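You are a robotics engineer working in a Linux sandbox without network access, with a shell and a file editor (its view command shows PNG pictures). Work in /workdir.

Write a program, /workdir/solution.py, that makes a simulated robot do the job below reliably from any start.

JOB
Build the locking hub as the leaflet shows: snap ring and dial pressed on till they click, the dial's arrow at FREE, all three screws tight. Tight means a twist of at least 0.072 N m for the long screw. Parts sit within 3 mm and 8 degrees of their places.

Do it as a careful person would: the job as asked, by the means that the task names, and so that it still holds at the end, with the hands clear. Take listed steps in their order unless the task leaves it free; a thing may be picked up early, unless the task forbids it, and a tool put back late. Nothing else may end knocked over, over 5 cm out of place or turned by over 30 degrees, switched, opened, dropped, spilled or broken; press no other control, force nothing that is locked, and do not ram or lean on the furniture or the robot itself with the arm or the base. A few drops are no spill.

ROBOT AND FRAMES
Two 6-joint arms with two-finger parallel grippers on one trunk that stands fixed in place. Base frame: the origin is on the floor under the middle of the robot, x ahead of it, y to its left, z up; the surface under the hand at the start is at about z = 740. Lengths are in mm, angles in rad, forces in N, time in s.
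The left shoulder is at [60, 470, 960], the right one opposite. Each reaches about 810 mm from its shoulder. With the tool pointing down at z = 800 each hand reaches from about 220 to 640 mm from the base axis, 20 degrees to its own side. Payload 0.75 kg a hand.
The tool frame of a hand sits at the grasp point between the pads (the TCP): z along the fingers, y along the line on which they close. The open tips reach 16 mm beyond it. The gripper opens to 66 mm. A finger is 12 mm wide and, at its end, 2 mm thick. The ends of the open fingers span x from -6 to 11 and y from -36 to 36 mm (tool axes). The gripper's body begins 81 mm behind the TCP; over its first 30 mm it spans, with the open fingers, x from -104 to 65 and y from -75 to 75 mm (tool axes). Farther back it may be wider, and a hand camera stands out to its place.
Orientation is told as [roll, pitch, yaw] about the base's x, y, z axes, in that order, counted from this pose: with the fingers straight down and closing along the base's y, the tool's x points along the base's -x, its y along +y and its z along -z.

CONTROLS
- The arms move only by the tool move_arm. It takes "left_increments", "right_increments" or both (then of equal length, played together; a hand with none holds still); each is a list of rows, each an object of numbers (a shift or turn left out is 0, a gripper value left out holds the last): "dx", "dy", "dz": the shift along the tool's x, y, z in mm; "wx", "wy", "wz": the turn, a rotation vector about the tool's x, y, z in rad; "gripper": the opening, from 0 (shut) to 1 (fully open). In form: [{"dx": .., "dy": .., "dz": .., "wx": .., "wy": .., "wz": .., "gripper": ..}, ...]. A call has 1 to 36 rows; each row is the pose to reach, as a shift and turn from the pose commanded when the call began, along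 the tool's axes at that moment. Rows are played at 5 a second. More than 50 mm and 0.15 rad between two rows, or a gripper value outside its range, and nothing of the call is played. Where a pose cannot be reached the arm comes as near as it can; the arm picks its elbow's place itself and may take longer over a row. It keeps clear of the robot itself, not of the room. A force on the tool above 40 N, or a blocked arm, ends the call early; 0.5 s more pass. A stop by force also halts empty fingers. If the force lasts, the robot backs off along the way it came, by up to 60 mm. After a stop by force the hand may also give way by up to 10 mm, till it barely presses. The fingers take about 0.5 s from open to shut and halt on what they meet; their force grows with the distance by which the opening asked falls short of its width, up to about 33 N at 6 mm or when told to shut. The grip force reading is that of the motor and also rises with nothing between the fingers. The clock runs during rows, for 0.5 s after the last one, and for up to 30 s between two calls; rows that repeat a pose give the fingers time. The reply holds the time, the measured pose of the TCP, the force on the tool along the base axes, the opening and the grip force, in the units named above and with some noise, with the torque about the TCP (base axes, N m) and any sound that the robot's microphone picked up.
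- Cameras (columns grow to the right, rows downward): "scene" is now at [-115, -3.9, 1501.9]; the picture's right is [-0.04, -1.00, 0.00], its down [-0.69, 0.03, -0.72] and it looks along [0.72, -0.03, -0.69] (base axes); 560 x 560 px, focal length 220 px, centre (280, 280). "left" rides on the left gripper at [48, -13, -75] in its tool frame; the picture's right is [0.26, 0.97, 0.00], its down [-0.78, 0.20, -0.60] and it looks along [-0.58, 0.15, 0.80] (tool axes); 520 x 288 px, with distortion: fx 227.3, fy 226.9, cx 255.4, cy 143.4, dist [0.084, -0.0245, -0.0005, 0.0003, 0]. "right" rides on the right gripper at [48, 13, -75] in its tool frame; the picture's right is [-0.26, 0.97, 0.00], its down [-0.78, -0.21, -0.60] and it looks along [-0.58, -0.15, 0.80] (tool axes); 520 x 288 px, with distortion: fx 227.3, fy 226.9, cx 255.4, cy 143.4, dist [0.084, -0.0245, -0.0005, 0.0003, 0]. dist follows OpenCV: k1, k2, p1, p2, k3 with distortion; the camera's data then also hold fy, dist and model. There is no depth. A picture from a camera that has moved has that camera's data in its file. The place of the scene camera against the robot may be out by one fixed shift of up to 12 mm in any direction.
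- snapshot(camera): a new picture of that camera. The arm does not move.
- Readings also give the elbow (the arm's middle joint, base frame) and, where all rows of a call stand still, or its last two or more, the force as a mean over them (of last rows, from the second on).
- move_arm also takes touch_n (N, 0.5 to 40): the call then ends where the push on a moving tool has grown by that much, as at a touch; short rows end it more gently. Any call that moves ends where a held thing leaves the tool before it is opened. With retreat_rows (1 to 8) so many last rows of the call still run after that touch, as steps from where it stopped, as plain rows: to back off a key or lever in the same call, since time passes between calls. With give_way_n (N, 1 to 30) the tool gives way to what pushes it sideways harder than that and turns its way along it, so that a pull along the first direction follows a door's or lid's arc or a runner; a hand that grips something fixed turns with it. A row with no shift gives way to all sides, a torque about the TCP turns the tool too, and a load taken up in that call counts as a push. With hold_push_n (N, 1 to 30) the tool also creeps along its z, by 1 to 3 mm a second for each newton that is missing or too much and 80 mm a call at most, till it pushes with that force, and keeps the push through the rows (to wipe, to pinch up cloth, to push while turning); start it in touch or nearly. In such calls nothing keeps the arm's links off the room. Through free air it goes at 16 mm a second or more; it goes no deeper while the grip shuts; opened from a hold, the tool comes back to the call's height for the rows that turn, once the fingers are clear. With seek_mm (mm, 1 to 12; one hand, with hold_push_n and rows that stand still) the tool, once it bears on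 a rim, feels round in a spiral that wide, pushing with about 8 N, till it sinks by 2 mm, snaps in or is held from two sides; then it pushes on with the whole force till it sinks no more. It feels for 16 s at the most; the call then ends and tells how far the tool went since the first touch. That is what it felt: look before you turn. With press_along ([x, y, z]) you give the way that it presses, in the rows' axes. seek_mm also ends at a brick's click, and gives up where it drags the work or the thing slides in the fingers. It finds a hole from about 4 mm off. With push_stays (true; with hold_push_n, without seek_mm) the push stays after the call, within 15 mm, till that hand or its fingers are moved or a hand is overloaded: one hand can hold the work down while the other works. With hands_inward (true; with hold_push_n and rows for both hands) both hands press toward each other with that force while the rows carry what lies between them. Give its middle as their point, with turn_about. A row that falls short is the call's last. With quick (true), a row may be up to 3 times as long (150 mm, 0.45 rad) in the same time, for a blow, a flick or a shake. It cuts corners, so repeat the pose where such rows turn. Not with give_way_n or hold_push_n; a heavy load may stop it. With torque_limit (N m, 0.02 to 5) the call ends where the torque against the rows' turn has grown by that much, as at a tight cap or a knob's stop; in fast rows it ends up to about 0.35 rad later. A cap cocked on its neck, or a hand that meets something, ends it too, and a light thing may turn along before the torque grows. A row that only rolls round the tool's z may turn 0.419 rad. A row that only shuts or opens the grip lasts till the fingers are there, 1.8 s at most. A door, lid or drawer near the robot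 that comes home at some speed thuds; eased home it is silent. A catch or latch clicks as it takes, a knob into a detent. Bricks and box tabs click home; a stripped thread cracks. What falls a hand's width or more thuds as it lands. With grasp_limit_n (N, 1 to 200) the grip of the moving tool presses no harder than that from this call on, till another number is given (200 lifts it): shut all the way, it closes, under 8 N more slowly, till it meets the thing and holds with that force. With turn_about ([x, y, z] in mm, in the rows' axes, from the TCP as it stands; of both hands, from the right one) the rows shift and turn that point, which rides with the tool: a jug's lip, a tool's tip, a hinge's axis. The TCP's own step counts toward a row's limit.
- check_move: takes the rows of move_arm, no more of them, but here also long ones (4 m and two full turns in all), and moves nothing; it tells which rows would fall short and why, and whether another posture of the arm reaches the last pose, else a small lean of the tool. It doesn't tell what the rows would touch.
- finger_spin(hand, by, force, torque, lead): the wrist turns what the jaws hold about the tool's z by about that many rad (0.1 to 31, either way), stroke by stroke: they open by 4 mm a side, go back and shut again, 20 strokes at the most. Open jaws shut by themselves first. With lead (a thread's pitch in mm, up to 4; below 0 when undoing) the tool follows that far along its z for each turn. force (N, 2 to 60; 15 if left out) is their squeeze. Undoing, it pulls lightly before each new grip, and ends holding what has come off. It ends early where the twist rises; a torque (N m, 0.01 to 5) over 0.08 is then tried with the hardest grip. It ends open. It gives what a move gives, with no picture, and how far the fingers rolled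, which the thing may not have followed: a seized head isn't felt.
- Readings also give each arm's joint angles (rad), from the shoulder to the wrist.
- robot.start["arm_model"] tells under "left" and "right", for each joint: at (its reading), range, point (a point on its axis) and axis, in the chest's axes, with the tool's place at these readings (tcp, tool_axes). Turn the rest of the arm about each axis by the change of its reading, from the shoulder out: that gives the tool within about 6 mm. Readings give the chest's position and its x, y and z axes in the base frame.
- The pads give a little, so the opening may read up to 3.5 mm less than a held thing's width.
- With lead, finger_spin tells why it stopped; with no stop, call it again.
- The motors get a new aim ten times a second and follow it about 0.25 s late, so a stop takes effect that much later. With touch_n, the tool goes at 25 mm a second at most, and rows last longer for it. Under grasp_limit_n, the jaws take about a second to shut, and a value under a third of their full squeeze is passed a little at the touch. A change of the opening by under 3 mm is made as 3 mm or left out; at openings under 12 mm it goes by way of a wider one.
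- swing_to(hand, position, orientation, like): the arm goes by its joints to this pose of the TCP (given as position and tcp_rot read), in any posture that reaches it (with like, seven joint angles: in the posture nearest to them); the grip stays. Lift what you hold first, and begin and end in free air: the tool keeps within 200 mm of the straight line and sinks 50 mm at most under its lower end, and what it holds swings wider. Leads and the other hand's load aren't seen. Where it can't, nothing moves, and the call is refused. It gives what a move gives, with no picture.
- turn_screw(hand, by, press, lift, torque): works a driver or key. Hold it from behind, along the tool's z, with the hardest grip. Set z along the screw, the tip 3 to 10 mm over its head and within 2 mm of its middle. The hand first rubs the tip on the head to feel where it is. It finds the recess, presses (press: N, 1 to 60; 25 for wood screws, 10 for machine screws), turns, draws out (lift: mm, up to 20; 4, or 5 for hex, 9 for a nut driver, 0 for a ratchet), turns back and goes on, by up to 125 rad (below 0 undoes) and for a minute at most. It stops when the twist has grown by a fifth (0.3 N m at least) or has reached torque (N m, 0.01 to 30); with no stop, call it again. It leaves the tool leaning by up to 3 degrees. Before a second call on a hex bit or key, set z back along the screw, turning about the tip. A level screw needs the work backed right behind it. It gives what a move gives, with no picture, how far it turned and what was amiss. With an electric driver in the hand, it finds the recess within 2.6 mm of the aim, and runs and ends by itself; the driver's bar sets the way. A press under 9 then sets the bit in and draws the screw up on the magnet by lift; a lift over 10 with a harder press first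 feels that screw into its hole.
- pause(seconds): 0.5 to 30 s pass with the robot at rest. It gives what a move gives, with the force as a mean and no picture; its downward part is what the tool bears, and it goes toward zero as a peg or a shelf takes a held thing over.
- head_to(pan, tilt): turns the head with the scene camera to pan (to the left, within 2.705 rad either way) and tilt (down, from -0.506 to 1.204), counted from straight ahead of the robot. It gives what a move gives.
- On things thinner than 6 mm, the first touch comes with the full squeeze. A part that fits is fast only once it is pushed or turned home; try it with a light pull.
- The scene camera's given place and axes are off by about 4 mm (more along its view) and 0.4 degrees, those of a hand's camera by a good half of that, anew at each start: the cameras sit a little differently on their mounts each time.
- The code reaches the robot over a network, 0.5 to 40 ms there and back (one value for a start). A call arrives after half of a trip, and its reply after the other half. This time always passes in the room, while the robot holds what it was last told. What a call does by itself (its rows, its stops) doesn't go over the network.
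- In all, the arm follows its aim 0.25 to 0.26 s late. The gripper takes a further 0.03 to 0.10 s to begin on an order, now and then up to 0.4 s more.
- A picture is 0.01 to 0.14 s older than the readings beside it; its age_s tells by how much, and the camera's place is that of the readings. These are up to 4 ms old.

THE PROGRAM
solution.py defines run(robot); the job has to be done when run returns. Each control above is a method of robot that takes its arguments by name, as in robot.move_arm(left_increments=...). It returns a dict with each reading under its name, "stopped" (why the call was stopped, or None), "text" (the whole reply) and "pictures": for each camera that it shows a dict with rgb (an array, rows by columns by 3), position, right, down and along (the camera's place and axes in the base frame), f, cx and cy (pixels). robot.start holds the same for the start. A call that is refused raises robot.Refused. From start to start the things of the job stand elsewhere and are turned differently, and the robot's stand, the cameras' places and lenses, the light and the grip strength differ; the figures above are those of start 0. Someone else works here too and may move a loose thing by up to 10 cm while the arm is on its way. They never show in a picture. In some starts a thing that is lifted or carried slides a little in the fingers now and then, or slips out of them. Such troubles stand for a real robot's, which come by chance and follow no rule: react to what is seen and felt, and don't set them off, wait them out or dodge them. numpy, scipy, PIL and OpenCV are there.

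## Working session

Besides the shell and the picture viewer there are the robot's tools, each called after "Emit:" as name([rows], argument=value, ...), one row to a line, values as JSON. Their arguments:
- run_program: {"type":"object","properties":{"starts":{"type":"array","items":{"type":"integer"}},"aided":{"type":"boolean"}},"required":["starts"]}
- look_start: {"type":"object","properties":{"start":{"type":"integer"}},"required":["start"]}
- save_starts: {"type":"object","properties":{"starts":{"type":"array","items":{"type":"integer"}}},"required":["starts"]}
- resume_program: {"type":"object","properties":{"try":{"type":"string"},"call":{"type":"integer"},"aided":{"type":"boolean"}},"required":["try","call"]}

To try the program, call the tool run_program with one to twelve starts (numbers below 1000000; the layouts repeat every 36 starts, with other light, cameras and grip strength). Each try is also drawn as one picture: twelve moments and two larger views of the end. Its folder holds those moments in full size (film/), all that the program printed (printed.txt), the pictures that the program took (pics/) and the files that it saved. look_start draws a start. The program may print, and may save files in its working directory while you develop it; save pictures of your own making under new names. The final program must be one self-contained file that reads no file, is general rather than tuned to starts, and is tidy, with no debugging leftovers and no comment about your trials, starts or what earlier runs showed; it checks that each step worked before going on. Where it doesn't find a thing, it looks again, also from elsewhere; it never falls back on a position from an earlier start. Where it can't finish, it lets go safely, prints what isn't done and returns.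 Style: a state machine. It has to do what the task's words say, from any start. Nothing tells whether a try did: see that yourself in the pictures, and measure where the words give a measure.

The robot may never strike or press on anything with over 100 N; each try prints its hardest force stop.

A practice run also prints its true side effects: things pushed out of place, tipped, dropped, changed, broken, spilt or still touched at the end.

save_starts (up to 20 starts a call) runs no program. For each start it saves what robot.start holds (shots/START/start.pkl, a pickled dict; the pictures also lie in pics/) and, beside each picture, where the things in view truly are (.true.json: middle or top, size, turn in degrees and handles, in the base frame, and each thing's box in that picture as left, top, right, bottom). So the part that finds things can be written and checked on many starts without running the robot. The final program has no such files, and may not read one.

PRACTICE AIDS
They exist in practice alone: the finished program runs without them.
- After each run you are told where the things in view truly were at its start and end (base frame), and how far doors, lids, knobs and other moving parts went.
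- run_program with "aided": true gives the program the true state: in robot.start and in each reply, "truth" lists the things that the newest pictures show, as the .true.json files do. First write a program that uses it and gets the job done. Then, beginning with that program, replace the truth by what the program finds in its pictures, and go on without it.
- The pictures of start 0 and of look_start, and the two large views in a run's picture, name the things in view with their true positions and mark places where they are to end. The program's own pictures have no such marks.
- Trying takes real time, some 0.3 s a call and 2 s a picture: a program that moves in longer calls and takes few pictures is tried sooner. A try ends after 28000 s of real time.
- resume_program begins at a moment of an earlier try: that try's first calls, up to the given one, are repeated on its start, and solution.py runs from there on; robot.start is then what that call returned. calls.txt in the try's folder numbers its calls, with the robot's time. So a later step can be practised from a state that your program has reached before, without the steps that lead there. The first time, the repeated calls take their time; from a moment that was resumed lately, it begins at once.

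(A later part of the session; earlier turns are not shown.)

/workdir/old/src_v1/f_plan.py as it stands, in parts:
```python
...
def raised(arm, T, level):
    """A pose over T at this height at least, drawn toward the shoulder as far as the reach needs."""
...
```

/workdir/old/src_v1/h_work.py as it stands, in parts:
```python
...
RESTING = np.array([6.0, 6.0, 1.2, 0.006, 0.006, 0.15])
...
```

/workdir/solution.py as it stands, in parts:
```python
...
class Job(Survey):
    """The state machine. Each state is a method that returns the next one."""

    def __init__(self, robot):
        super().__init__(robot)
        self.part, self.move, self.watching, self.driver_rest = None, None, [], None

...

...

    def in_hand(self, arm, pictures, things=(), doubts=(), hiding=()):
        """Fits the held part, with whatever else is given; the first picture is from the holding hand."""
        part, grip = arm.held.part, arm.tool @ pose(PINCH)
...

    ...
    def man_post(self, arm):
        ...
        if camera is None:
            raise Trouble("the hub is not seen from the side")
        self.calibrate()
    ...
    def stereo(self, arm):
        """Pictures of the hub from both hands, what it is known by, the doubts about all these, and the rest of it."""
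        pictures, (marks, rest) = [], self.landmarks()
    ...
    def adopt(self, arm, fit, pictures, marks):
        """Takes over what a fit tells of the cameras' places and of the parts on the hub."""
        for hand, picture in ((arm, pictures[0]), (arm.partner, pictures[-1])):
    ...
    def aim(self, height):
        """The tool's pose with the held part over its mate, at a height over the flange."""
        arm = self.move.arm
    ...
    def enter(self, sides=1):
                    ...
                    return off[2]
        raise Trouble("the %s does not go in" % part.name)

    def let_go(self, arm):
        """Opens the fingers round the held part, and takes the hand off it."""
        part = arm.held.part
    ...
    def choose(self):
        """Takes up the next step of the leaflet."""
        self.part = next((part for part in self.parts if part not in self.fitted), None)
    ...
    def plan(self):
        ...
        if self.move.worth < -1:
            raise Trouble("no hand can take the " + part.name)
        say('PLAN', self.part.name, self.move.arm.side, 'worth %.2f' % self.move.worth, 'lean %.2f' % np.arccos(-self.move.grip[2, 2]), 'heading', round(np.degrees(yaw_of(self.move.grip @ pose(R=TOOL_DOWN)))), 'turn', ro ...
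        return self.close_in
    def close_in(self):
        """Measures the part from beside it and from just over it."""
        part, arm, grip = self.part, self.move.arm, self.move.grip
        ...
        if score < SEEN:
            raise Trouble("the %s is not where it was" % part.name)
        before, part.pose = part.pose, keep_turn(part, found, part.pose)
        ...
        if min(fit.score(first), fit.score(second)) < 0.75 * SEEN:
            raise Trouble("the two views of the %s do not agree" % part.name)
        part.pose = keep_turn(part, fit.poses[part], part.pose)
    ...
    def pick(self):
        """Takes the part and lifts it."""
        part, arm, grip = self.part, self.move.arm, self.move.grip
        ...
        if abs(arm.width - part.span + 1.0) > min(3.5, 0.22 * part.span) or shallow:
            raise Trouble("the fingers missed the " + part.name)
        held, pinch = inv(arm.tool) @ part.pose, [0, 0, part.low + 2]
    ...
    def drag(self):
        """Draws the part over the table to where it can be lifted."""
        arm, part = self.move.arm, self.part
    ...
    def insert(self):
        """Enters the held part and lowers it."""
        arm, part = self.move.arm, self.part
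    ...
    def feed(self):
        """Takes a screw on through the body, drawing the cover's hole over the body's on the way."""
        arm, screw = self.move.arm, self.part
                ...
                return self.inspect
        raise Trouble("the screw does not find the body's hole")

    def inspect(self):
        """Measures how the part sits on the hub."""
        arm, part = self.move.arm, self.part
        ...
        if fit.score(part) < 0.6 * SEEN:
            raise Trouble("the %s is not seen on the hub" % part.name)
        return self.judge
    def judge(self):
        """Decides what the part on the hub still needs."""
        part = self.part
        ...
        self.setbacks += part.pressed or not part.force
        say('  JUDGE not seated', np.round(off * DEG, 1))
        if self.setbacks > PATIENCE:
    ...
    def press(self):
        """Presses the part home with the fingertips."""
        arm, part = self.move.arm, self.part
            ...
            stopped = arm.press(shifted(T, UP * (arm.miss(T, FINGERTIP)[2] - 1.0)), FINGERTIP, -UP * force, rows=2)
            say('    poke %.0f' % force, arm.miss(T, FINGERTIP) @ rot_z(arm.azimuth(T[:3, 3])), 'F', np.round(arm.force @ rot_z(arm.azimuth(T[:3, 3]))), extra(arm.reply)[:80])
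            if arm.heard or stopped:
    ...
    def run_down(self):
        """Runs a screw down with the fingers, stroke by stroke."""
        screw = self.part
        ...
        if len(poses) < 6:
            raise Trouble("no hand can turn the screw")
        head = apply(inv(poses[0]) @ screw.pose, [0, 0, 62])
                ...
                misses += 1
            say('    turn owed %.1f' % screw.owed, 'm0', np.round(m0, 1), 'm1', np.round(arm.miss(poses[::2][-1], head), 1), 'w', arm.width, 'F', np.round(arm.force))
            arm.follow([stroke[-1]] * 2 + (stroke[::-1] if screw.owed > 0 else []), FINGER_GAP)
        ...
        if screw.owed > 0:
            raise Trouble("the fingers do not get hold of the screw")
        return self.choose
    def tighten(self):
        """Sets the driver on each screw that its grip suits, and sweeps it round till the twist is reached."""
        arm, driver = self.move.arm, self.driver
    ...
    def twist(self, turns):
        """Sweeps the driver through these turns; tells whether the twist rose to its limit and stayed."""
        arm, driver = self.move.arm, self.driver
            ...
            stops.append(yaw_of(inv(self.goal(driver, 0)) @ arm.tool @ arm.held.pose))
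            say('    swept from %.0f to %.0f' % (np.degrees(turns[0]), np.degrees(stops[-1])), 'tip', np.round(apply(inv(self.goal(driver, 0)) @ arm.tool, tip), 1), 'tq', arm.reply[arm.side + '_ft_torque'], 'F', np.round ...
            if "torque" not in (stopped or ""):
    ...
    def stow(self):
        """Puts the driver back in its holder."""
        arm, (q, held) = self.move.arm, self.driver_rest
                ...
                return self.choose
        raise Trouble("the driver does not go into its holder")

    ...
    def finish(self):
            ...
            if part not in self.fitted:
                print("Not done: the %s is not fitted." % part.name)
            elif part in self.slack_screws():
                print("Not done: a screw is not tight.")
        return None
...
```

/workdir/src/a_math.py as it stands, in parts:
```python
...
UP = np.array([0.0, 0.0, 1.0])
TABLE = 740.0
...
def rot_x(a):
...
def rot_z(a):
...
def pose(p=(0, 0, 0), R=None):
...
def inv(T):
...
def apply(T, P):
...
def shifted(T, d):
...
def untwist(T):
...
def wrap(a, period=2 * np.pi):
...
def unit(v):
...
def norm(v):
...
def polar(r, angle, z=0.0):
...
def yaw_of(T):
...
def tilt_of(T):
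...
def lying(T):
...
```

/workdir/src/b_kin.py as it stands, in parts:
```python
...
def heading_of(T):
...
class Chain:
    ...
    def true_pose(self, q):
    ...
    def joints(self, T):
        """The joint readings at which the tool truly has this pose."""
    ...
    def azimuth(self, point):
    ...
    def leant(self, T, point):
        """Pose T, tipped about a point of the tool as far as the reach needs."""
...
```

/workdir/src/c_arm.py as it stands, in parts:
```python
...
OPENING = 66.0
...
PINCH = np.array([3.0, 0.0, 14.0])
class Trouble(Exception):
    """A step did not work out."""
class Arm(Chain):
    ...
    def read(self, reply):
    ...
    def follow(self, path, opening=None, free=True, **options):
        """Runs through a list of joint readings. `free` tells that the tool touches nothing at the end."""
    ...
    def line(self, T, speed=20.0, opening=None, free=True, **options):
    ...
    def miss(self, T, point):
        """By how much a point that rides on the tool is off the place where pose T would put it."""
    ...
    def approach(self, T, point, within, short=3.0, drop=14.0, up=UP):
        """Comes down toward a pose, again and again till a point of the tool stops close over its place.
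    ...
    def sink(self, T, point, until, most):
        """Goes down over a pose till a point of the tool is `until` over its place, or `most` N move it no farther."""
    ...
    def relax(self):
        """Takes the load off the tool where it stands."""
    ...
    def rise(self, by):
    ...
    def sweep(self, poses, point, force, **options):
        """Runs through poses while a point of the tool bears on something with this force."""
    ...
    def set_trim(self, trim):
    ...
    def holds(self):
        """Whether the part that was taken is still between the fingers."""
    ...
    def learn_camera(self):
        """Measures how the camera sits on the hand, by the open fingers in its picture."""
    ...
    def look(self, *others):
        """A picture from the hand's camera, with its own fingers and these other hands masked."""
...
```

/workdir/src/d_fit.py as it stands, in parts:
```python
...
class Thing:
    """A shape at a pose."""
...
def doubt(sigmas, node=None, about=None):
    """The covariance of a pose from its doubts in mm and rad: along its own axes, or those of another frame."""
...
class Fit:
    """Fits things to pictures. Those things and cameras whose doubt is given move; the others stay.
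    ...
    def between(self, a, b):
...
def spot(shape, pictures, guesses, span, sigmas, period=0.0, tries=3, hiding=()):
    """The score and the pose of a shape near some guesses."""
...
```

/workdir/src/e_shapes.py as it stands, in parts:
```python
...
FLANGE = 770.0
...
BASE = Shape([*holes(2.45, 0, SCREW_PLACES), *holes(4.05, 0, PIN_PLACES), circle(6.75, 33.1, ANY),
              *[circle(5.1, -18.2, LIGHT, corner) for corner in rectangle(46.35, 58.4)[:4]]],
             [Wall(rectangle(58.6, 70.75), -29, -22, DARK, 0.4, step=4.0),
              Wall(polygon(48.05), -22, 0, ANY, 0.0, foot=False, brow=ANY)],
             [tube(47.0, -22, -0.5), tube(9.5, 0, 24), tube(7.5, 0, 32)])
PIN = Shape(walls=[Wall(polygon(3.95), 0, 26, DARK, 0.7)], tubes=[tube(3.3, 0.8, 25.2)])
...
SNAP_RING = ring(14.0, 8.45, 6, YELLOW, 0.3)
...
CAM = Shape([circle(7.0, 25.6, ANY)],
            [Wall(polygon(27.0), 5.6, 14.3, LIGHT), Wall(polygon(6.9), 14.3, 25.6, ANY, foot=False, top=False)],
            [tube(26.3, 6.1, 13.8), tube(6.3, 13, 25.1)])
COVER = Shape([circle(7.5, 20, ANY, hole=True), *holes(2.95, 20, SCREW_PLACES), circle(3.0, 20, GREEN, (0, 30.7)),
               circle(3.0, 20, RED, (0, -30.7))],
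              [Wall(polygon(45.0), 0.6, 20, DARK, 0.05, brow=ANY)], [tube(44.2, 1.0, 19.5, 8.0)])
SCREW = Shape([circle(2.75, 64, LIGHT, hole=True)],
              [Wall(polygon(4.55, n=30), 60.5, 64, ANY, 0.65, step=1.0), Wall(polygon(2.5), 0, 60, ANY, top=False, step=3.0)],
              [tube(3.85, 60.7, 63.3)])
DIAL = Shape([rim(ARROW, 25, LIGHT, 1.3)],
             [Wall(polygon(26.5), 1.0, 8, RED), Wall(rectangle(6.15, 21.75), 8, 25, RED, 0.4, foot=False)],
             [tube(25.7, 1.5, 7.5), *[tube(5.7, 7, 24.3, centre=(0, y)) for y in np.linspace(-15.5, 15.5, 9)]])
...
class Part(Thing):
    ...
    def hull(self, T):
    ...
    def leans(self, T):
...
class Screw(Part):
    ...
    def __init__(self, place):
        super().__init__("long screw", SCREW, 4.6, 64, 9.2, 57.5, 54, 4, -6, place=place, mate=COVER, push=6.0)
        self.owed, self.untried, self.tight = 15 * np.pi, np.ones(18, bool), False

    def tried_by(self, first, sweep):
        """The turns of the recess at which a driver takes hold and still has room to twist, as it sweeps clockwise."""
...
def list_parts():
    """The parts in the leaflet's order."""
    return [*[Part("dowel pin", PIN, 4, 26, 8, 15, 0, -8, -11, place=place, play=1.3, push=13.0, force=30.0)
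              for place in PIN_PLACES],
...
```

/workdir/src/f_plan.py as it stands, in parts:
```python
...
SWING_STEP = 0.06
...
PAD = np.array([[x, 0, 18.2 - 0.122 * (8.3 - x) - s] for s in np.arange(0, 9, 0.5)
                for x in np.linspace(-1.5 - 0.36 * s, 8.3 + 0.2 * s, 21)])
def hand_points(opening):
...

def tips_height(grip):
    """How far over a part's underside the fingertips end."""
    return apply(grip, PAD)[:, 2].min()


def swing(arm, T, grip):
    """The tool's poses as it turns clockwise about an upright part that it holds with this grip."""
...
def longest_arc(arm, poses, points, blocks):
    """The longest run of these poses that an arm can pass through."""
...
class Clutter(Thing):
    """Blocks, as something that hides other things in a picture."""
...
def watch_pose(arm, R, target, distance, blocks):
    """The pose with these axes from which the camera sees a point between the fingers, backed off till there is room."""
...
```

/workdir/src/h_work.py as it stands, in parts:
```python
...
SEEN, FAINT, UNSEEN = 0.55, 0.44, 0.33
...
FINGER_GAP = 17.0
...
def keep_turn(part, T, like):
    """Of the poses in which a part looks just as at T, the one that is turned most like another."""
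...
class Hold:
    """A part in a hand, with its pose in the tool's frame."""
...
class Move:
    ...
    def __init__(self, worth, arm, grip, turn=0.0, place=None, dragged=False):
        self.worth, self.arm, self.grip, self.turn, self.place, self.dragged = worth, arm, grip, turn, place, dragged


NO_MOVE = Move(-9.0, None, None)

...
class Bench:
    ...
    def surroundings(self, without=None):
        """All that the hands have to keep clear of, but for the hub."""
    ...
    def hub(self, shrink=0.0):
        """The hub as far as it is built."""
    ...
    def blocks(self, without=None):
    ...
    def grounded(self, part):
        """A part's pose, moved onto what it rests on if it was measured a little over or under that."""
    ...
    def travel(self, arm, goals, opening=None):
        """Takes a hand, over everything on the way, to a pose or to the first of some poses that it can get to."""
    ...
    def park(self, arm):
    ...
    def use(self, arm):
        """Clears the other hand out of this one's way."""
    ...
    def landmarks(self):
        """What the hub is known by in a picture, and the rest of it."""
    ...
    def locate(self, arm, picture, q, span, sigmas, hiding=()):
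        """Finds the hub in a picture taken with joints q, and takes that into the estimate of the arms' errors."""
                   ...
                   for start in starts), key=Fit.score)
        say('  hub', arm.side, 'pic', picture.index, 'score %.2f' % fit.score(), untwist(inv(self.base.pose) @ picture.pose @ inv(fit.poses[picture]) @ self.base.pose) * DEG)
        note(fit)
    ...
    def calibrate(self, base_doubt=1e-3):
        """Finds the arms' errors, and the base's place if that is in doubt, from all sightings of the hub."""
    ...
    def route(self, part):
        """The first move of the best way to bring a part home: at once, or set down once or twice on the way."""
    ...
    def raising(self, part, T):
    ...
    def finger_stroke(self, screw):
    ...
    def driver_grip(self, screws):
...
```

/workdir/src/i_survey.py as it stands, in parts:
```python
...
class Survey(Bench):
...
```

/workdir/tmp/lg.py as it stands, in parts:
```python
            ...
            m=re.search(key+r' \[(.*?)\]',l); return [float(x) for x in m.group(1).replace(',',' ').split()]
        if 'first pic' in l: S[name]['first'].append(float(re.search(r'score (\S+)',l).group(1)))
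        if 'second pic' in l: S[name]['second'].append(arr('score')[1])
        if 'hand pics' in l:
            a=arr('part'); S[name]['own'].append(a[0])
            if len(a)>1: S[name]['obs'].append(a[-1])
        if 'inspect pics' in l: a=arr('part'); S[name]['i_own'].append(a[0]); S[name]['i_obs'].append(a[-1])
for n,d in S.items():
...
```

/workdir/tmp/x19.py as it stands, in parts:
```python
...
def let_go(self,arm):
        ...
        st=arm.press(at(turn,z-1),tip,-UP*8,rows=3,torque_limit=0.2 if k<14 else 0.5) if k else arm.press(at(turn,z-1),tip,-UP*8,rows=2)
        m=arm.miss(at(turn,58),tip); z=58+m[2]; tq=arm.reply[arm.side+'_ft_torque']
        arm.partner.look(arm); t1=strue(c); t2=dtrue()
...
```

```bash
cd /workdir && cp -r src old/src_ctx11 && cat > src/k_job.py <<'EOF'


# ---------------------------------------------------------------- the job

IN_HAND = np.array([2.5, 0.5, 2.5, 0.02, 0.1, 0.04])
AT_HUB = np.array([1.5, 1.5, 1.2, 0.006, 0.006, 0.006])
STILL = np.array([0.4, 0.4, 0.4, 0.002, 0.002, 0.002])
IN_PLACE = np.array([0.8, 0.8, 0.6, 0.008, 0.008, 0.02])
SLIDES = [(0, 0, 0), (0, 0, 0.12), (0, 0, -0.12), (0, 0, 0.24), (0, 0, -0.24), (-1.5, 3, 0), (1.5, -3, 0)]
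WIDE_SLIDES = list(product((-4, 0, 4), (-5, 0, 5), (-0.5, -0.33, -0.16, 0, 0.16, 0.33, 0.5)))
NUDGES = [(-0.5, 0, 0), (-1.5, 0.6, 0), (-1.5, -0.6, 0), (0.3, 0, 0), (-2.3, 0, 0), (-0.7, 1.2, 0), (-0.7, -1.2, 0)]
BODY_TOP = 34.0
TWISTS = (0.14, 0.08)
PATIENCE = 14


class Job(Survey):
    """The state machine. Each state is a method that returns the next one.

    part: what is being worked on. move: how it is taken next. attempt: the move that last brought it to the hub.
    """

    def __init__(self, robot):
        super().__init__(robot)
        self.part, self.move, self.attempt = None, None, None
        self.post, self.driver_rest = np.zeros(3), None

    def slack_screws(self):
        return [part for part in self.parts if part.shape is SCREW and not part.tight]

    def progress(self):
        self.setbacks, self.attempt = 0, None
        mark_point(self, 'c%d%s' % (len(self.fitted), 't' * (3 - len(self.slack_screws()))))

    # -- measuring

    def in_hand(self, arm, pictures, things=(), doubts=(), hiding=()):
        """Fits the held part, with whatever else is given; the first picture is from the holding hand."""
        part, grip, fits = arm.held.part, arm.tool @ pose(PINCH), []
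        if not arm.holds():
            raise Trouble("the %s has left the fingers" % part.name)
        part.pose = arm.tool @ arm.held.pose
        doubts = {**dict(doubts), part: doubt(IN_HAND, part, grip) + doubt([0, 0, 0, 0, 0, 0.05])}
        for slides in (SLIDES, WIDE_SLIDES):
            starts = [grip @ twist([x, 0, z, 0, turn, 0]) @ inv(grip) @ part.pose for x, z, turn in slides]
            fits += [Fit([*things, part], pictures, doubts, starts={part: start}, riding={part: pictures[0]}, hiding=hiding)
                     for start in starts]
            fit = max(fits, key=lambda fit: fit.score(part) + fit.score())
            if fit.score(part) > 0.5:
                break
        held = keep_turn(part, arm.mount @ fit.between(pictures[0], part), arm.held.pose)
        say('  hand pics', [p.index for p in pictures], 'part', np.array([fit.score(part, p) for p in pictures]), 'hub', np.array([[fit.score(t, p) for p in pictures] for t in things]).ravel(), 'w', arm.width, 'slid', np.round(untwist(inv(arm.held.pose) @ held) * DEG, 1))
        note(fit)
        arm.held.pose, part.pose = held if fit.score(part) > UNSEEN else arm.held.pose, None
        return fit

    def take_bearings(self, arm):
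        """Sets an arm's belief of its place by a look at the hub; tells whether the hub was seen."""
        other = arm.partner
        held = [Thing(other.held.part.shape, other.tool @ other.held.pose)] if other.held else []
        camera = self.locate(arm, arm.look(other), arm.q, 14, [6, 6, 6, 0.03, 0.03, 0.03], held)
        if camera is not None:
            self.calibrate()
            arm.set_trim(camera @ inv(arm.tool @ arm.mount))
        return camera is not None

    def watch(self, arm, target, unlike=None):
        """Takes the other hand to where it can watch this one at work on a point."""
        eye = arm.partner
        for _ in range(3):
            self.travel(eye, self.posts(arm, target, unlike), OPENING)
            if self.take_bearings(eye):
                self.post = eye.tool[:3, 3]
                return
            unlike = apply(eye.tool, eye.mount[:3, 3])
        raise Trouble("the hub is not seen from the side")

    def watched(self, arm):
        return norm(arm.partner.tool[:3, 3] - self.post) < 15.0

    def stereo(self, arm, earlier=()):
        """Pictures of the hub from both hands, what it is known by, the doubts about all these, and the rest of it."""
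        pictures, (marks, rest) = [arm.look(), *earlier, arm.partner.look(arm)], self.landmarks()
        doubts = {mark: doubt(IN_PLACE) for mark in marks if mark.shape in (CAM, COVER)}
        doubts.update({picture: doubt(STILL if k else AT_HUB, picture, self.base.pose) for k, picture in enumerate(pictures)})
        return pictures, marks, doubts, rest

    def adopt(self, arm, fit, pictures, marks):
        """Takes over what a fit tells of the cameras' places and of the parts on the hub."""
        for hand, picture in ((arm, pictures[0]), (arm.partner, pictures[-1])):
            hand.set_trim(fit.poses[picture] @ inv(picture.pose) @ hand.trim)
        for mark in marks:
            if fit.score(mark) > SEEN:
                mark.pose = fit.poses[mark]

    def sight(self, arm, earlier=()):
        """Measures the held part against the hub; tells how well it shows in all, and from the side."""
        pictures, marks, doubts, rest = self.stereo(arm, earlier)
        fit = self.in_hand(arm, pictures, marks, doubts, rest)
        self.adopt(arm, fit, pictures, marks)
        say('    off', np.round(self.offset(arm.tool @ arm.held.pose, 0) * DEG, 1), 'cams', *[np.round(untwist(inv(self.base.pose) @ fit.poses[p] @ inv(p.pose) @ self.base.pose) * DEG, 1) for p in pictures], truth_of(self, self.part, arm.tool @ arm.held.pose))
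        return fit.score(self.part), fit.score(self.part, pictures[-1])

    def first_sight(self, arm):
        """Measures the held part over its mate: from a second side too, if the first one does not tell enough."""
        target = self.goal(self.part, self.part.entry)[:3, 3]
        self.watch(arm, target)
        if self.part is self.driver or min(self.sight(arm)) < FAINT:
            earlier = arm.partner.look(arm)
            self.watch(arm, target, earlier.pose[:3, 3])
            if self.sight(arm, [earlier])[0] < UNSEEN:
                raise Trouble("the %s is not seen in the fingers" % self.part.name)

    def offset(self, T, height):
        """How far a pose of the part is from the one over its mate at this height."""
        return untwist(inv(self.goal(self.part, height, self.move.turn)) @ T)

    # -- handling

    def holding_at(self, T):
        """The tool's pose that gives the held part this pose, or comes as near to that as the reach allows."""
        arm = self.move.arm
        return arm.leant(T @ inv(arm.held.pose), arm.held.pose[:3, 3])

    def aim(self, height):
        """The tool's pose with the held part over its mate, at a height over the flange."""
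        return self.holding_at(self.goal(self.part, height, self.move.turn))

    def lower(self, aside=(0, 0, 0)):
        """Lowers the held part on its mate as far as the fingers can follow it; tells its height over the flange."""
        arm, part = self.move.arm, self.part
        release = part.free + max(part.low - tips_height(inv(arm.held.pose)), 0)
        return arm.sink(shifted(self.aim(0), aside), arm.held.pose[:3, 3], release, part.push)

    def enter(self):
        """Sets the held part on its mate till the pictures show it lined up and in; tells its height over the flange."""
        arm, part = self.move.arm, self.part
        depth, short = min(4.5, part.entry - part.free), 4.0 if part.rod else 3.0
        self.first_sight(arm)
        for nudge in NUDGES:
            T, point = shifted(self.aim(part.entry), rot_z(arm.azimuth(arm.tool[:3, 3])) @ nudge), arm.held.pose[:3, 3]
            way = arm.approach(T, point, 0.55, short)
            arm.follow([way(height) for height in np.linspace(short, -depth - 0.5, 5)[1:]], free=False)
            say('    stroke', arm.miss(T, point) @ rot_z(arm.azimuth(arm.tool[:3, 3])))
            arm.sink(T, point, 1.5 - depth, 3.0)
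            seen, _ = self.sight(arm)
            off = self.offset(arm.tool @ arm.held.pose, 0)
            play = 3.5 if part.rod and off[2] < part.entry - 2.5 else part.play
            if seen > UNSEEN and norm(off[:2]) < play and norm(off[3:5]) < (0.25 if part.shape is COVER else 0.12):
                height = self.lower() if part.shape is PIN else off[2]
                if height < part.entry - depth + 2.7 or part is self.driver:
                    return height
        raise Trouble("the %s does not go in" % part.name)

    def let_go(self, arm):
        """Opens the fingers round the held part, and takes the hand off it."""
        part = arm.held.part
        arm.relax()
        part.pose, arm.held = arm.tool @ arm.held.pose, None
        arm.grip(min(arm.width + 6, OPENING), 3)
        arm.rise(part.hull(part.pose)[:, 2].max() - tips_height(arm.tool) + 14)

    def leave(self):
        """Lets the part go at the place on the table that it was brought to."""
        place = self.move.place
        self.let_go(self.move.arm)
        self.part.pose = pose([*self.part.pose[:2, 3], place[2, 3]], place[:3, :3])
        self.setbacks += 0.5

    # -- states: getting ready

    def prepare(self):
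        """Measures the cameras and the arms, and finds everything."""
        for arm in self.arms:
            if not arm.learn_camera():
                self.overlook(arm, 260, 330)
                arm.learn_camera()
        first = self.find_base()
        for arm in (first, first.partner):
            self.gauge(arm, FAR_VIEWS, 25.0)
        self.survey()
        for arm in self.arms:
            self.gauge(arm, NEAR_VIEWS)
        mark_point(self, 'c0')
        return self.choose

    def search(self):
        """Looks for what is missing: on the table, and then on the hub if it has been there."""
        self.survey()
        if self.part.pose is not None:
            return self.plan
        self.setbacks += 2
        return self.inspect if self.attempt else self.choose

    def choose(self):
        """Takes up the next step of the leaflet."""
        self.part = next((part for part in self.parts if part not in self.fitted), None)
        if self.part is None or self.setbacks > PATIENCE:
            return self.finish
        if self.part.shape is DIAL and self.slack_screws():
            self.part = next((screw for screw in self.slack_screws() if screw.owed > 0), self.driver)
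            if self.part is not self.driver:
                return self.run_down
        if self.part.pose is None:
            return self.search
        on_hub = self.attempt and norm((self.part.pose - self.goal(self.part, 0))[:2, 3]) < 12 and not lying(self.part.pose)
        return self.inspect if on_hub else self.plan

    # -- states: taking a part

    def plan(self):
        """Chooses the hand and the grip."""
        part = self.part
        part.pose = self.grounded(part)
        if part.shape is SCREW:
            part.mate = COVER
        if part is self.driver:
            self.move = self.driver_grip(self.slack_screws())
        elif lying(part.pose):
            ends = [part.pose, part.pose @ pose([0, 0, part.height], rot_x(np.pi))][:1 + (part.shape is PIN)]
            self.move, part.pose = max(((self.raising(part, T), T) for T in ends), key=lambda pair: pair[0].worth)
        else:
            self.move = self.route(part)
        if self.move.worth < -1:
            raise Trouble("no hand can take the " + part.name)
        say('PLAN', part.name, self.move.arm.side, 'worth %.2f' % self.move.worth, 'at', np.round(part.pose[:3, 3]), 'tilt %.2f' % tilt_of(part.pose), 'lean %.2f' % np.arccos(-self.move.grip[2, 2]), 'heading', round(np.degrees(heading_of(part.pose @ self.move.grip))), 'turn', round(np.degrees(self.move.turn)), None if self.move.place is None else self.move.place[:2, 3], self.move.dragged, 't', round(REC.t))
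        return self.close_in

    def way_up(self):
        """The direction from which the fingers come to the part."""
        return self.part.pose[:3, 2] if self.part.leans(self.part.pose) else UP

    def close_in(self):
        """Measures the part from beside it and from just over it."""
        part, arm, grip = self.part, self.move.arm, self.move.grip
        self.use(arm)
        arm.set_trim(np.eye(4))
        self.travel(arm, self.vantage(arm, part, (part.pose @ grip)[:3, :3]), OPENING)
        first, clutter, before = arm.look(), [Clutter(self.blocks(part))], part.pose
        sigmas = LEANING if part.leans(before) else RESTING
        score, found = spot(part.shape, [first], [before], 18, sigmas, part.period, hiding=clutter)
        say('  first pic', first.index, 'score %.2f' % score, np.round(untwist(inv(part.pose) @ keep_turn(part, found, part.pose)) * DEG, 1), truth_of(self, part, found))
        note_pose(first, part.shape, found)
        part.pose = keep_turn(part, found, before) if score > FAINT else None
        if part.pose is None:
            raise Trouble("the %s is not where it was" % part.name)
        if norm(untwist(inv(before) @ part.pose)[3:]) > 0.2:
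            self.setbacks += 1
            return self.plan if self.setbacks <= PATIENCE else self.finish
        T, up = part.pose @ grip, self.way_up()
        self.travel(arm, shifted(T, up * ((part.hull(part.pose) @ up).max() - (apply(T, PAD) @ up).min() + 16)))
        second, ray = arm.look(), unit(part.pose[:3, 3] - first.pose[:3, 3])
        doubts = {part: doubt(sigmas * [0.7, 0.7, 1, 1, 1, 0.6], part, pose(part.pose[:3, 3])),
                  first: doubt(STILL, first, part.pose)}
        fit = max((Fit([part], [first, second], doubts, (6, 4, 2), {part: shifted(part.pose, ray * depth)}, hiding=clutter)
                   for depth in (0, -4, 4, -8, 8)), key=lambda fit: fit.score(first) + fit.score(second))
        say('  second pic', second.index, 'score', np.array([fit.score(first), fit.score(second)]), np.round(untwist(inv(part.pose) @ fit.poses[part]) * DEG, 1), fit.poses[part][:3, 3])
        note(fit)
        if min(fit.score(first), fit.score(second)) < UNSEEN or fit.score() < FAINT:
            raise Trouble("the two views of the %s do not agree" % part.name)
        part.pose = keep_turn(part, fit.poses[part], part.pose)
        return self.pick

    def pick(self):
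        """Takes the part and lifts it."""
        part, arm, grip = self.part, self.move.arm, self.move.grip
        T, flat = part.pose @ grip, lying(part.pose)
        bearing, span = 8.0 if part.shape is COVER else 4.0 * flat, 5.0 if flat and part.shape is SCREW else part.span
        arm.grip(part.opening, 1)
        way = arm.approach(T, PINCH, 0.8 if part.shape is COVER else 1.2, 8.0, 18.0, self.way_up())
        arm.follow([way(height) for height in (6, 4, 2, 0)], free=not bearing)
        if bearing:
            arm.press(shifted(T, UP * (arm.miss(T, PINCH)[2] - 1.0)), PINCH, -UP * bearing, rows=2)
        say('  miss', arm.miss(T, PINCH))
        if arm.grip(0, grasp_limit_n=part.squeeze):
            arm.grip(0)
        if bearing:
            arm.relax()
        say('  width', arm.width, 'force', arm.squeeze)
        shallow = part.shape is COVER and arm.width < 39.6 and not self.move.dragged
        if abs(arm.width - span + 1.0) > np.clip(0.22 * span, 1.7, 3.5) or arm.squeeze < 4.0 or shallow:
            raise Trouble("the fingers missed the " + part.name)
        held = inv(arm.tool) @ part.pose
        held[1, 3] -= apply(held @ grip, PINCH)[1]
        lift, arm.held, part.pose = self.lift(part), Hold(part, held, arm.width), None
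        if self.move.dragged:
            return self.drag
        if part is self.driver:
            self.driver_rest = arm.q, held
        arm.rise(lift)
        self.in_hand(arm, [arm.look()])
        return self.tighten if part is self.driver else self.insert if self.move.place is None else self.set_down

    def drag(self):
        """Draws the part over the table to where it can be lifted."""
        arm = self.move.arm
        T = self.move.place @ inv(arm.held.pose)
        if arm.line(shifted(T, UP * (arm.tool[2, 3] - 1.0 - T[2, 3])), 8.0, free=False):
            self.move.place = pose(self.move.place[:3, 3], rot_z(yaw_of(arm.tool @ arm.held.pose)))
        self.leave()
        return self.choose

    def set_down(self):
        """Puts the part on the table, to be taken anew."""
        arm, place = self.move.arm, self.move.place
        self.use(arm)
        arm.set_trim(np.eye(4))
        self.travel(arm, self.holding_at(shifted(place, UP * 18)))
        self.in_hand(arm, [arm.look()])
        arm.sink(self.holding_at(place), arm.held.pose[:3, 3], -8.0, 3.0)
        self.leave()
        return self.choose

    # -- states: fitting a part

    def insert(self):
        """Enters the held part and lowers it."""
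        arm, part = self.move.arm, self.part
        mark_point(self, 'h%d' % len(self.fitted))
        part.pressed, arm.heard = False, False
        self.move.axes = self.travel(arm, self.aim(part.entry + 13))[:3, :3]
        self.attempt = self.move
        self.enter()
        if part.shape is SCREW:
            return self.feed
        if part.free < part.entry and part.shape is not PIN:
            self.lower()
        mark_point(self, 'i%d' % len(self.fitted))
        self.let_go(arm)
        return self.inspect

    def feed(self):
        """Takes a screw on through the body, drawing the cover's hole over the body's on the way."""
        arm, screw = self.move.arm, self.part
        arm.sink(self.aim(0), arm.held.pose[:3, 3], BODY_TOP + 10, 3.0)
        screw.mate = BASE
        for k in range(8):
            aside = polar(0.45 * k ** 0.5, 2.4 * k)
            arm.line(shifted(self.aim(BODY_TOP + 8), aside), 1.5, free=False)
            self.sight(arm)
            arm.line(shifted(self.aim(BODY_TOP + 3), aside), 1.5, free=False)
            if self.lower(aside) < BODY_TOP - 5:
                self.let_go(arm)
                return self.inspect
        raise Trouble("the screw does not find the body's hole")

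    def inspect(self):
        """Measures how the part sits on the hub."""
        self.move = self.attempt
        arm, part = self.move.arm, self.part
        home = self.goal(part, part.seat, self.move.turn)
        top = apply(home, [0, 0, part.height])
        if not self.watched(arm):
            self.use(arm)
        self.travel(arm, watch_pose(arm, self.move.axes, top, 140 + part.radius, self.blocks()), OPENING)
        if not self.watched(arm):
            self.watch(arm, top)
        pictures, marks, doubts, rest = self.stereo(arm)
        part.pose = home
        doubts[part] = doubt([2, 2, 12, 0.1, 0.1, 0.1])
        fits = [Fit([*marks, part], pictures, doubts, starts={part: shifted(home, UP * z)}, hiding=rest)
                for z in np.arange(0, min(part.entry - part.seat, 40) + 3, 3.0)]
        fit = max(fits, key=lambda fit: fit.score(part) + fit.score())
        note(fit)
        self.adopt(arm, fit, pictures, marks)
        say('  inspect pics', [p.index for p in pictures], 'part', np.array([fit.score(part, p) for p in pictures]), 'hub', np.array([[fit.score(t, p) for p in pictures] for t in marks]).ravel(), 'off', np.round(untwist(inv(home) @ keep_turn(part, fit.poses[part], home)) * DEG, 1), truth_of(self, part, home))
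        part.pose = keep_turn(part, fit.poses[part], home) if fit.score(part) > UNSEEN else None
        mark_point(self, 'n%d' % len(self.fitted))
        if part.pose is None:
            raise Trouble("the %s is not seen on the hub" % part.name)
        return self.judge

    def judge(self):
        """Decides what the part on the hub still needs."""
        part = self.part
        off = self.offset(part.pose, part.seat)
        lined_up = norm(off[:2]) < part.play + 1.5 and norm(off[3:5]) < 0.15 and abs(off[5]) < 0.1
        seated = lined_up and off[2] < (9.0 if part.shape is SCREW else 2.5)
        if seated and (part.pressed or not part.force):
            if part.shape not in (CAM, COVER, DIAL):
                part.pose = self.goal(part, part.seat, self.move.turn)
            self.fitted.append(part)
            self.progress()
            return self.choose
        self.setbacks += 0.5
        say('  JUDGE not seated', np.round(off * DEG, 1))
        if self.setbacks > PATIENCE:
            return self.finish
        return self.press if lined_up and part.force and part.pose[2, 3] < FLANGE + part.entry else self.plan

    def press(self):
        """Presses the part home with the fingertips."""
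        arm, part, R = self.move.arm, self.part, self.move.axes
        tip = fingertip(R)
        T = pose(apply(part.pose, [0, 0, part.height]) - R @ tip, R)
        self.travel(arm, shifted(T, UP * 16), 20.0 if part.shape is SNAP_RING else 0.0)
        way = arm.approach(T, tip, 0.6)
        arm.follow([way(height) for height in (1.5, 0, -1.5)], free=False)
        for force in np.linspace(8, part.force, 6):
            stopped = arm.press(shifted(T, UP * (arm.miss(T, tip)[2] - 1.0)), tip, -UP * force, rows=2)
            say('    poke %.0f' % force, arm.miss(T, tip) @ rot_z(arm.azimuth(T[:3, 3])), 'F', np.round(arm.force @ rot_z(arm.azimuth(T[:3, 3]))), extra(arm.reply)[:80])
            if arm.heard or stopped:
                break
        part.pressed = arm.heard or part.shape is PIN or self.setbacks > 3
        self.setbacks += 0.5
        arm.relax()
        arm.rise(20)
        return self.inspect

    # -- states: the screws

    def run_down(self):
        """Runs a screw down with the fingers, stroke by stroke."""
        screw = self.part
        arm, poses = self.finger_stroke(screw)
        if len(poses) < 6:
            raise Trouble("no hand can turn the screw")
        head, poses = apply(inv(poses[0]) @ screw.pose, [0, 0, 62]), poses[::2]
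        self.use(arm)
        self.travel(arm, shifted(poses[len(poses) // 2], UP * 30), OPENING)
        self.take_bearings(arm)
        arm.follow([arm.joints(shifted(T, UP * 22)) for T in poses[len(poses) // 2::-1]], FINGER_GAP)
        stroke = [arm.joints(T) for T in poses]
        way = arm.approach(poses[0], head, 1.0, 11.0, 20.0)
        arm.follow([way(height) for height in (8, 5, 2, 0)], grasp_limit_n=200)
        misses = 0
        while screw.owed > 0 and misses < 4:
            start = heading_of(arm.tool)
            m0 = arm.miss(poses[0], head)
            stopped = arm.follow([stroke[0], *stroke], 0.0, free=False)
            if 6.2 < arm.width < 10.2 and not stopped:
                screw.owed -= max(wrap(start - heading_of(arm.tool)), 0.2)
            else:
                misses += 1
            say('    turn owed %.1f' % screw.owed, 'm0', np.round(m0, 1), 'm1', np.round(arm.miss(poses[-1], head), 1), 'w', arm.width, 'F', np.round(arm.force))
            arm.follow([stroke[-1]] * 2 + (stroke[::-1] if screw.owed > 0 else []), FINGER_GAP, free=False)
        arm.rise(25)
        arm.look(); say('   ', truth_of(self, screw, screw.pose))
        mark_point(self, 'r%d' % self.parts.index(screw))
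        if screw.owed > 0:
            raise Trouble("the fingers do not get hold of the screw")
        return self.choose

    def tighten(self):
        """Sets the driver on each screw that its grip suits, and sweeps it round till the twist is reached."""
        arm, driver = self.move.arm, self.driver
        self.setbacks += 1
        mark_point(self, 'd%d' % self.setbacks)
        for screw in self.slack_screws():
            driver.home, points = screw.home, hand_points(arm.width)
            place, grip = self.goal(driver, driver.entry + 3), inv(arm.held.pose)
            poses = longest_arc(arm, swing(arm, place, grip), points, self.surroundings())[:36]
            turns = [yaw_of(inv(place) @ T @ arm.held.pose) for T in poses]
            if not turns or not (screw.tried_by(yaw_of(place) + turns[0], SWING_STEP * len(turns)) & screw.untried).any():
                continue
            self.move.turn = turns[0]
            say('TIGHTEN', self.parts.index(screw), 'arc', round(np.degrees(SWING_STEP * len(turns))), 'from', round(np.degrees(yaw_of(place) + turns[0])), screw.untried.astype(int), truth_of(self, screw, screw.pose))
            self.travel(arm, self.aim(driver.entry + 13))
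            if self.enter() > driver.entry + 2.5:
                screw.untried[:] = False
            else:
                screw.tight = self.twist(turns)
                screw.untried &= ~screw.tried_by(yaw_of(place) + turns[0], SWING_STEP * len(turns))
            arm.relax()
            arm.rise(18)
            self.use(arm)
            self.in_hand(arm, [arm.look()]); say('   tight', screw.tight, truth_of(self, screw, screw.pose))
            if screw.tight:
                self.progress()
            elif not screw.untried.any():
                screw.owed, screw.untried[:] = 6 * np.pi, True
        return self.stow

    def twist(self, turns):
        """Sweeps the driver through these turns; tells whether the twist rose to its limit and stayed."""
        arm, driver = self.move.arm, self.driver
        self.park(arm.partner)
        tip, stops = arm.held.pose[:3, 3], []
        height = arm.miss(self.aim(0), tip)[2] - 1.0
        while len(turns) > 1 and len(stops) < 8:
            poses = [self.goal(driver, height, turn) @ inv(arm.held.pose) for turn in turns]
            arm.press(poses[0], tip, -UP * 8.0, rows=2)
            stopped = arm.sweep(poses[1:], tip, -UP * 8.0, torque_limit=TWISTS[len(stops) % 2])
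            stops.append(yaw_of(inv(self.goal(driver, 0)) @ arm.tool @ arm.held.pose))
            say('    swept from %.0f to %.0f' % (np.degrees(turns[0]), np.degrees(stops[-1])), 'tip', np.round(apply(inv(self.goal(driver, 0)) @ arm.tool, tip), 1), 'tq', arm.reply[arm.side + '_ft_torque'], 'F', np.round(arm.force), 'w', arm.width)
            if "torque" not in (stopped or ""):
                break
            if len(stops) > 1 and abs(wrap(stops[-1] - stops[-2])) < 0.35:
                return True
            turns = [stops[-1], *[turn for turn in turns if wrap(turn - stops[-1]) < -0.03]]
        return False

    def stow(self):
        """Puts the driver back in its holder."""
        arm, (q, held) = self.move.arm, self.driver_rest
        self.use(arm)
        arm.set_trim(np.eye(4))
        rest = arm.true_pose(q) @ held
        self.travel(arm, self.holding_at(shifted(rest, UP * 54)))
        for k in range(12):
            self.in_hand(arm, [arm.look()])
            T, tip = self.holding_at(shifted(rest, polar(1.4 * k ** 0.5, 2.4 * k))), arm.held.pose[:3, 3]
            arm.approach(shifted(T, UP * 39), tip, 0.8)
            if arm.sink(T, tip, 2.0, 3.0) < 12.0:
                self.let_go(arm)
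                arm.look(); say('   stowed', truth_of(self, self.driver, self.driver.pose))
                return self.choose
        raise Trouble("the driver does not go into its holder")

    # -- states: setbacks, and the end

    def recover(self):
        """Frees the hands after a setback. A part that is still held is tried again or put down."""
        for arm in self.arms:
            arm.grip(None)
            if not arm.holds():
                if arm.held and self.attempt is self.move:
                    self.part.pose = self.goal(self.part, self.part.entry)
                arm.held = None
                arm.grip(min(arm.width + 8, OPENING))
            if arm.tool[2, 3] < 900:
                arm.line(arm.raised(arm.tool, arm.tool[2, 3] + 35), 6.0)
        holding = any(arm.held for arm in self.arms)
        if self.setbacks > PATIENCE + 3 * holding:
            return self.finish
        if not self.floors:
            return self.prepare
        if not holding:
            if self.setbacks % 4 >= 3:
                self.survey()
            return self.choose
        if self.part is self.driver:
            return self.stow
        if self.part.shape is SCREW:
            self.part.mate = COVER
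            return self.insert
        way_down = self.way_down(self.move.arm)
        if self.move.place is None and (way_down.worth < 0 or self.part.rod and self.setbacks < 3):
            return self.insert
        self.move = way_down if way_down.worth >= 0 else self.move
        return self.set_down

    def finish(self):
        """Lets go of what is still held, on whatever is under it, and takes the hands away."""
        for arm in self.arms:
            if arm.held:
                arm.sink(arm.tool, PINCH, TABLE - arm.tool[2, 3], 3.0)
                self.let_go(arm)
            self.park(arm)
        return None

    def report(self):
        undone = ["the %s is not fitted" % part.name for part in self.parts if part not in self.fitted]
        undone += ["a screw is not tight" for screw in self.slack_screws() if screw in self.fitted]
        print("Not done: %s." % "; ".join(undone) if undone else "The hub is built.")


def run(robot):
    job = Job(robot)
    state = job.prepare
    while state:
        try:
            state = state()
        except (Trouble, robot.Refused, np.linalg.LinAlgError) as trouble:
            print("Setback: %s." % trouble)
            job.setbacks += 1
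            state = job.recover if job.setbacks < PATIENCE + 8 else None
    job.report()
EOF
python3 - <<'EOF'
import re
p='/workdir/src/f_plan.py'; s=open(p).read()
s=s.replace('''def swing(arm, T, grip):''','''def fingertip(R):
    """The point of the tool with which the shut fingers touch a level face."""
    heights = PAD @ R[2]
    return PAD[heights < heights.min() + 0.8].mean(0)


def swing(arm, T, grip):''')
s=s.replace('''    """How far over a part's underside the fingertips end."""
    return apply(grip, PAD)[:, 2].min()''','''    """The height at which the fingertips end, in the frame that the tool's pose is given in."""
    return apply(T, PAD)[:, 2].min()''').replace("def tips_height(grip):","def tips_height(T):")
open(p,'w').write(s)
p='/workdir/src/h_work.py'; s=open(p).read()
s=s.replace('''place, dragged

''','''place, dragged
        self.axes = None

''',1)
open(p,'w').write(s)
p='/workdir/src/e_shapes.py'; s=open(p).read()
s=s.replace("15 * np.pi, np.ones","14 * np.pi, np.ones").replace("place=place, play=1.3, push=13.0","place=place, play=1.8, push=13.0")
open(p,'w').write(s)
EOF
grep -n "axes = None" -B4 src/h_work.py; cat tmp/t3.py; cat tmp/env.py | head -60; cat tmp/sv.py; ls runs | tail -30
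```

```text
30-    """How a part is taken next, and where to: to a place on the table, or, with none, to the hub at some turn."""
31-
32-    def __init__(self, worth, arm, grip, turn=0.0, place=None, dragged=False):
33-        self.worth, self.arm, self.grip, self.turn, self.place, self.dragged = worth, arm, grip, turn, place, dragged
34:        self.axes = None
exec(open('/workdir/tmp/sv.py').read())
def say(*a): pass
for r in [SRUNS[int(k)] for k in sys.argv[1].split(',')]:
    w,pics,truth=load_survey(r); t0=time.time(); w.fixtures=[]; w.floors=[]; w.driver_holder=None; w.fitted=[]
    w.parts, w.driver = list_parts(), make_driver()
    bare,wood,edgy=table_maps(pics,w.base.pose[:3,3]); t1=time.time()
    def say(*a): out.append(a[0])
    out=[r]
    try: w.find_fixtures(pics,bare,wood)
    except Trouble as t: print(t)
    T={t['name']:t for t in truth}
    for n,S,per in zip(('gear board','long screw holder','hub leaflet'),w.found,(2*np.pi,np.pi,np.pi)):
        out+=[np.round(S[:3,3]-tpose(T[n])[:3,3]),round(np.degrees(wrap(yaw_of(S)-np.radians(T[n]['yaw']+90),per)))]
    print(*out)
    OFF=w.found[0][:2,3]-tpose(T['gear board'])[:2,3]
    w.find_parts(pics,edgy)
    for p in (*w.parts,w.driver):
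        ts=[t for t in truth if t['name']==p.name]
        def err(T):
            c=p.hull(T).mean(0); t=min(ts,key=lambda t:norm(c-t['centre'])); return c-t['centre'],t
        s=''
        if p.pose is not None:
            e,t=err(p.pose); e[:2]-=OFF; s='err %s tilt %d/%d'%(np.round(e),np.degrees(tilt_of(p.pose)),t['tilt'])
            if p.period: s+=' yaw %d'%np.degrees(wrap(yaw_of(p.pose)-np.radians(t['yaw']+90),p.period))
        bad=p.pose is None or norm(e)>11
        if bad or len(sys.argv)>2 or p.score<0.53 or (p is not w.driver and max(t['tilt'],np.degrees(tilt_of(p.pose)))>3): print('  ','BAD' if bad else '',p.name,'%.2f'%p.score,s)
    print('  t %.1f %.1f'%(t1-t0,time.time()-t1))
    w.driver_holder = block(w.driver.pose, TABLE + 40, 36); w.fixtures.append(w.driver_holder)
    with open(rundir(r)+'/ck_found.pkl','wb') as f: _P(f).dump((0,w))
import sys,glob,time; sys.path.insert(0,'/workdir/tmp')
from show import *
for f in sorted(glob.glob('/workdir/src/*.py')): exec(compile(open(f).read(),f,'exec'))
np.set_printoptions(precision=2,suppress=True,linewidth=190)
DEG=np.array([1,1,1,57.3,57.3,57.3])
_c={}
Picture.rgb=property(lambda p:np.clip(np.exp(p.tones/60)-25,0,255))
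def stream(path):
    if path in _c: return _c[path]
    out=[]
    with open(path,'rb') as f:
        while True:
            try: out.append(pickle.load(f))
            except EOFError: _c[path]=out; return out
def last_run(k=-1): return sorted(glob.glob('/workdir/runs/*'))[k]
def rundir(n):
    if n=='-': return last_run()
    return sorted(glob.glob('/workdir/runs/%03d_*'%int(n)))[0] if str(n).isdigit() else '/workdir/runs/'+n
def mk(e,block=True,other=None):
    p=Picture(e['pic'],e['place'])
    for x in [e]*block+[other]*(other is not None):
        for H in FINGER_HULLS:
            for V in on_fingers(H,x['width']): p.cover(apply(x['tool'],V))
    return p
def overlay(p,things,crop=150,k=440,centre=None,label=None,dots=True,place=None,hiding=(),flip=True):
    """things: [(shape, pose)]"""
    z=k/crop; keep=p.pose
    if place is not None: p.pose=place
    im=cv2.resize((255*(p.rgb/255)**.7).astype('u1'),None,fx=z,fy=z,interpolation=cv2.INTER_CUBIC)
    ts=[Thing(*t) for t in things]
    if dots and ts:
        f=Fit(ts,[p],{},(),hiding=[Thing(*t) for t in hiding])
        for t in ts:
            E=f.visible(t,p,list(f.poses.keys()-{p}))
            if not len(E): continue
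            T=f.between(p,t); m=Match(p,T,E,2); uv=p.pixels(apply(T,E[:,:3]))
            for (u,v),o in zip((uv+.5)*z-.5,p.clear(uv)):
                if o: cv2.circle(im,(int(round(u)),int(round(v))),1,(0,255,255),-1)
            uv=p.pixels(apply(T,m.points))
            for (u,v),d in zip((uv+.5)*z-.5,np.linalg.norm(uv-m.targets,axis=1)):
                if d<1: cv2.circle(im,(int(round(u)),int(round(v))),1,(255,0,255),-1)
    c=(p.project(apply(things[-1][1],[0,0,8]) if centre is None else centre)*z).astype(int); p.pose=keep
    x0=int(np.clip(c[0]-k//2,0,max(0,im.shape[1]-k))); y0=int(np.clip(c[1]-k//2,0,max(0,im.shape[0]-k)))
    im=im[y0:y0+k,x0:x0+k]
    im=(im[::-1,::-1] if flip else im).copy()
    if label is not None: cv2.putText(im,str(label),(4,16),0,0.55,(255,255,0),1,cv2.LINE_AA)
    return im
def tune(score,x,step=0.3,rounds=3,between=None):
    x=np.array(x,float)
    for r in range(rounds):
        if between: between(x)
        base=score(x)
        for k in range(len(x)):
            for d in (step,-step):
                moved=False
                while True:
                    y=x.copy(); y[k]+=d; v=score(y)
                    if v>base+2e-4: x,base,moved=y,v,True
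                    else: break
                if moved: break
# survey data: w, pictures, truth = load_survey(run)
exec(open('/workdir/tmp/off.py').read())
SRUNS=['048_start1']+['049_start%d'%k for k in (0,2,5,6,8,10,11,13,14,17,18)]
def load_survey(run):
    w=load_ck(run,'s'); P=stream(rundir(run)+'/pics.pkl'); pics=[]; truth=[]
    for k,e in enumerate(P):
        for t in e['truth'] or []:
            if not any(u['name']==t['name'] and norm(np.array(u['centre'])-t['centre'])<5 for u in truth): truth.append(t)
        if k<2: continue
        arm=w.arms[e['side']=='right']; p=newpic(e); p.pose=arm.true_pose(e['q'])@arm.mount; p.index=k; p.side=e['side']; pics.append(p)
    _c.clear()
    return w,pics,truth
045_start2
045_start3
045_start4
045_start7
045_start9
046_start0
047_start0
047_start1
047_start10
047_start11
047_start13
047_start14
047_start17
047_start18
047_start2
047_start5
047_start6
047_start8
048_start1
049_start0
049_start10
049_start11
049_start13
049_start14
049_start17
049_start18
049_start2
049_start5
049_start6
049_start8
```

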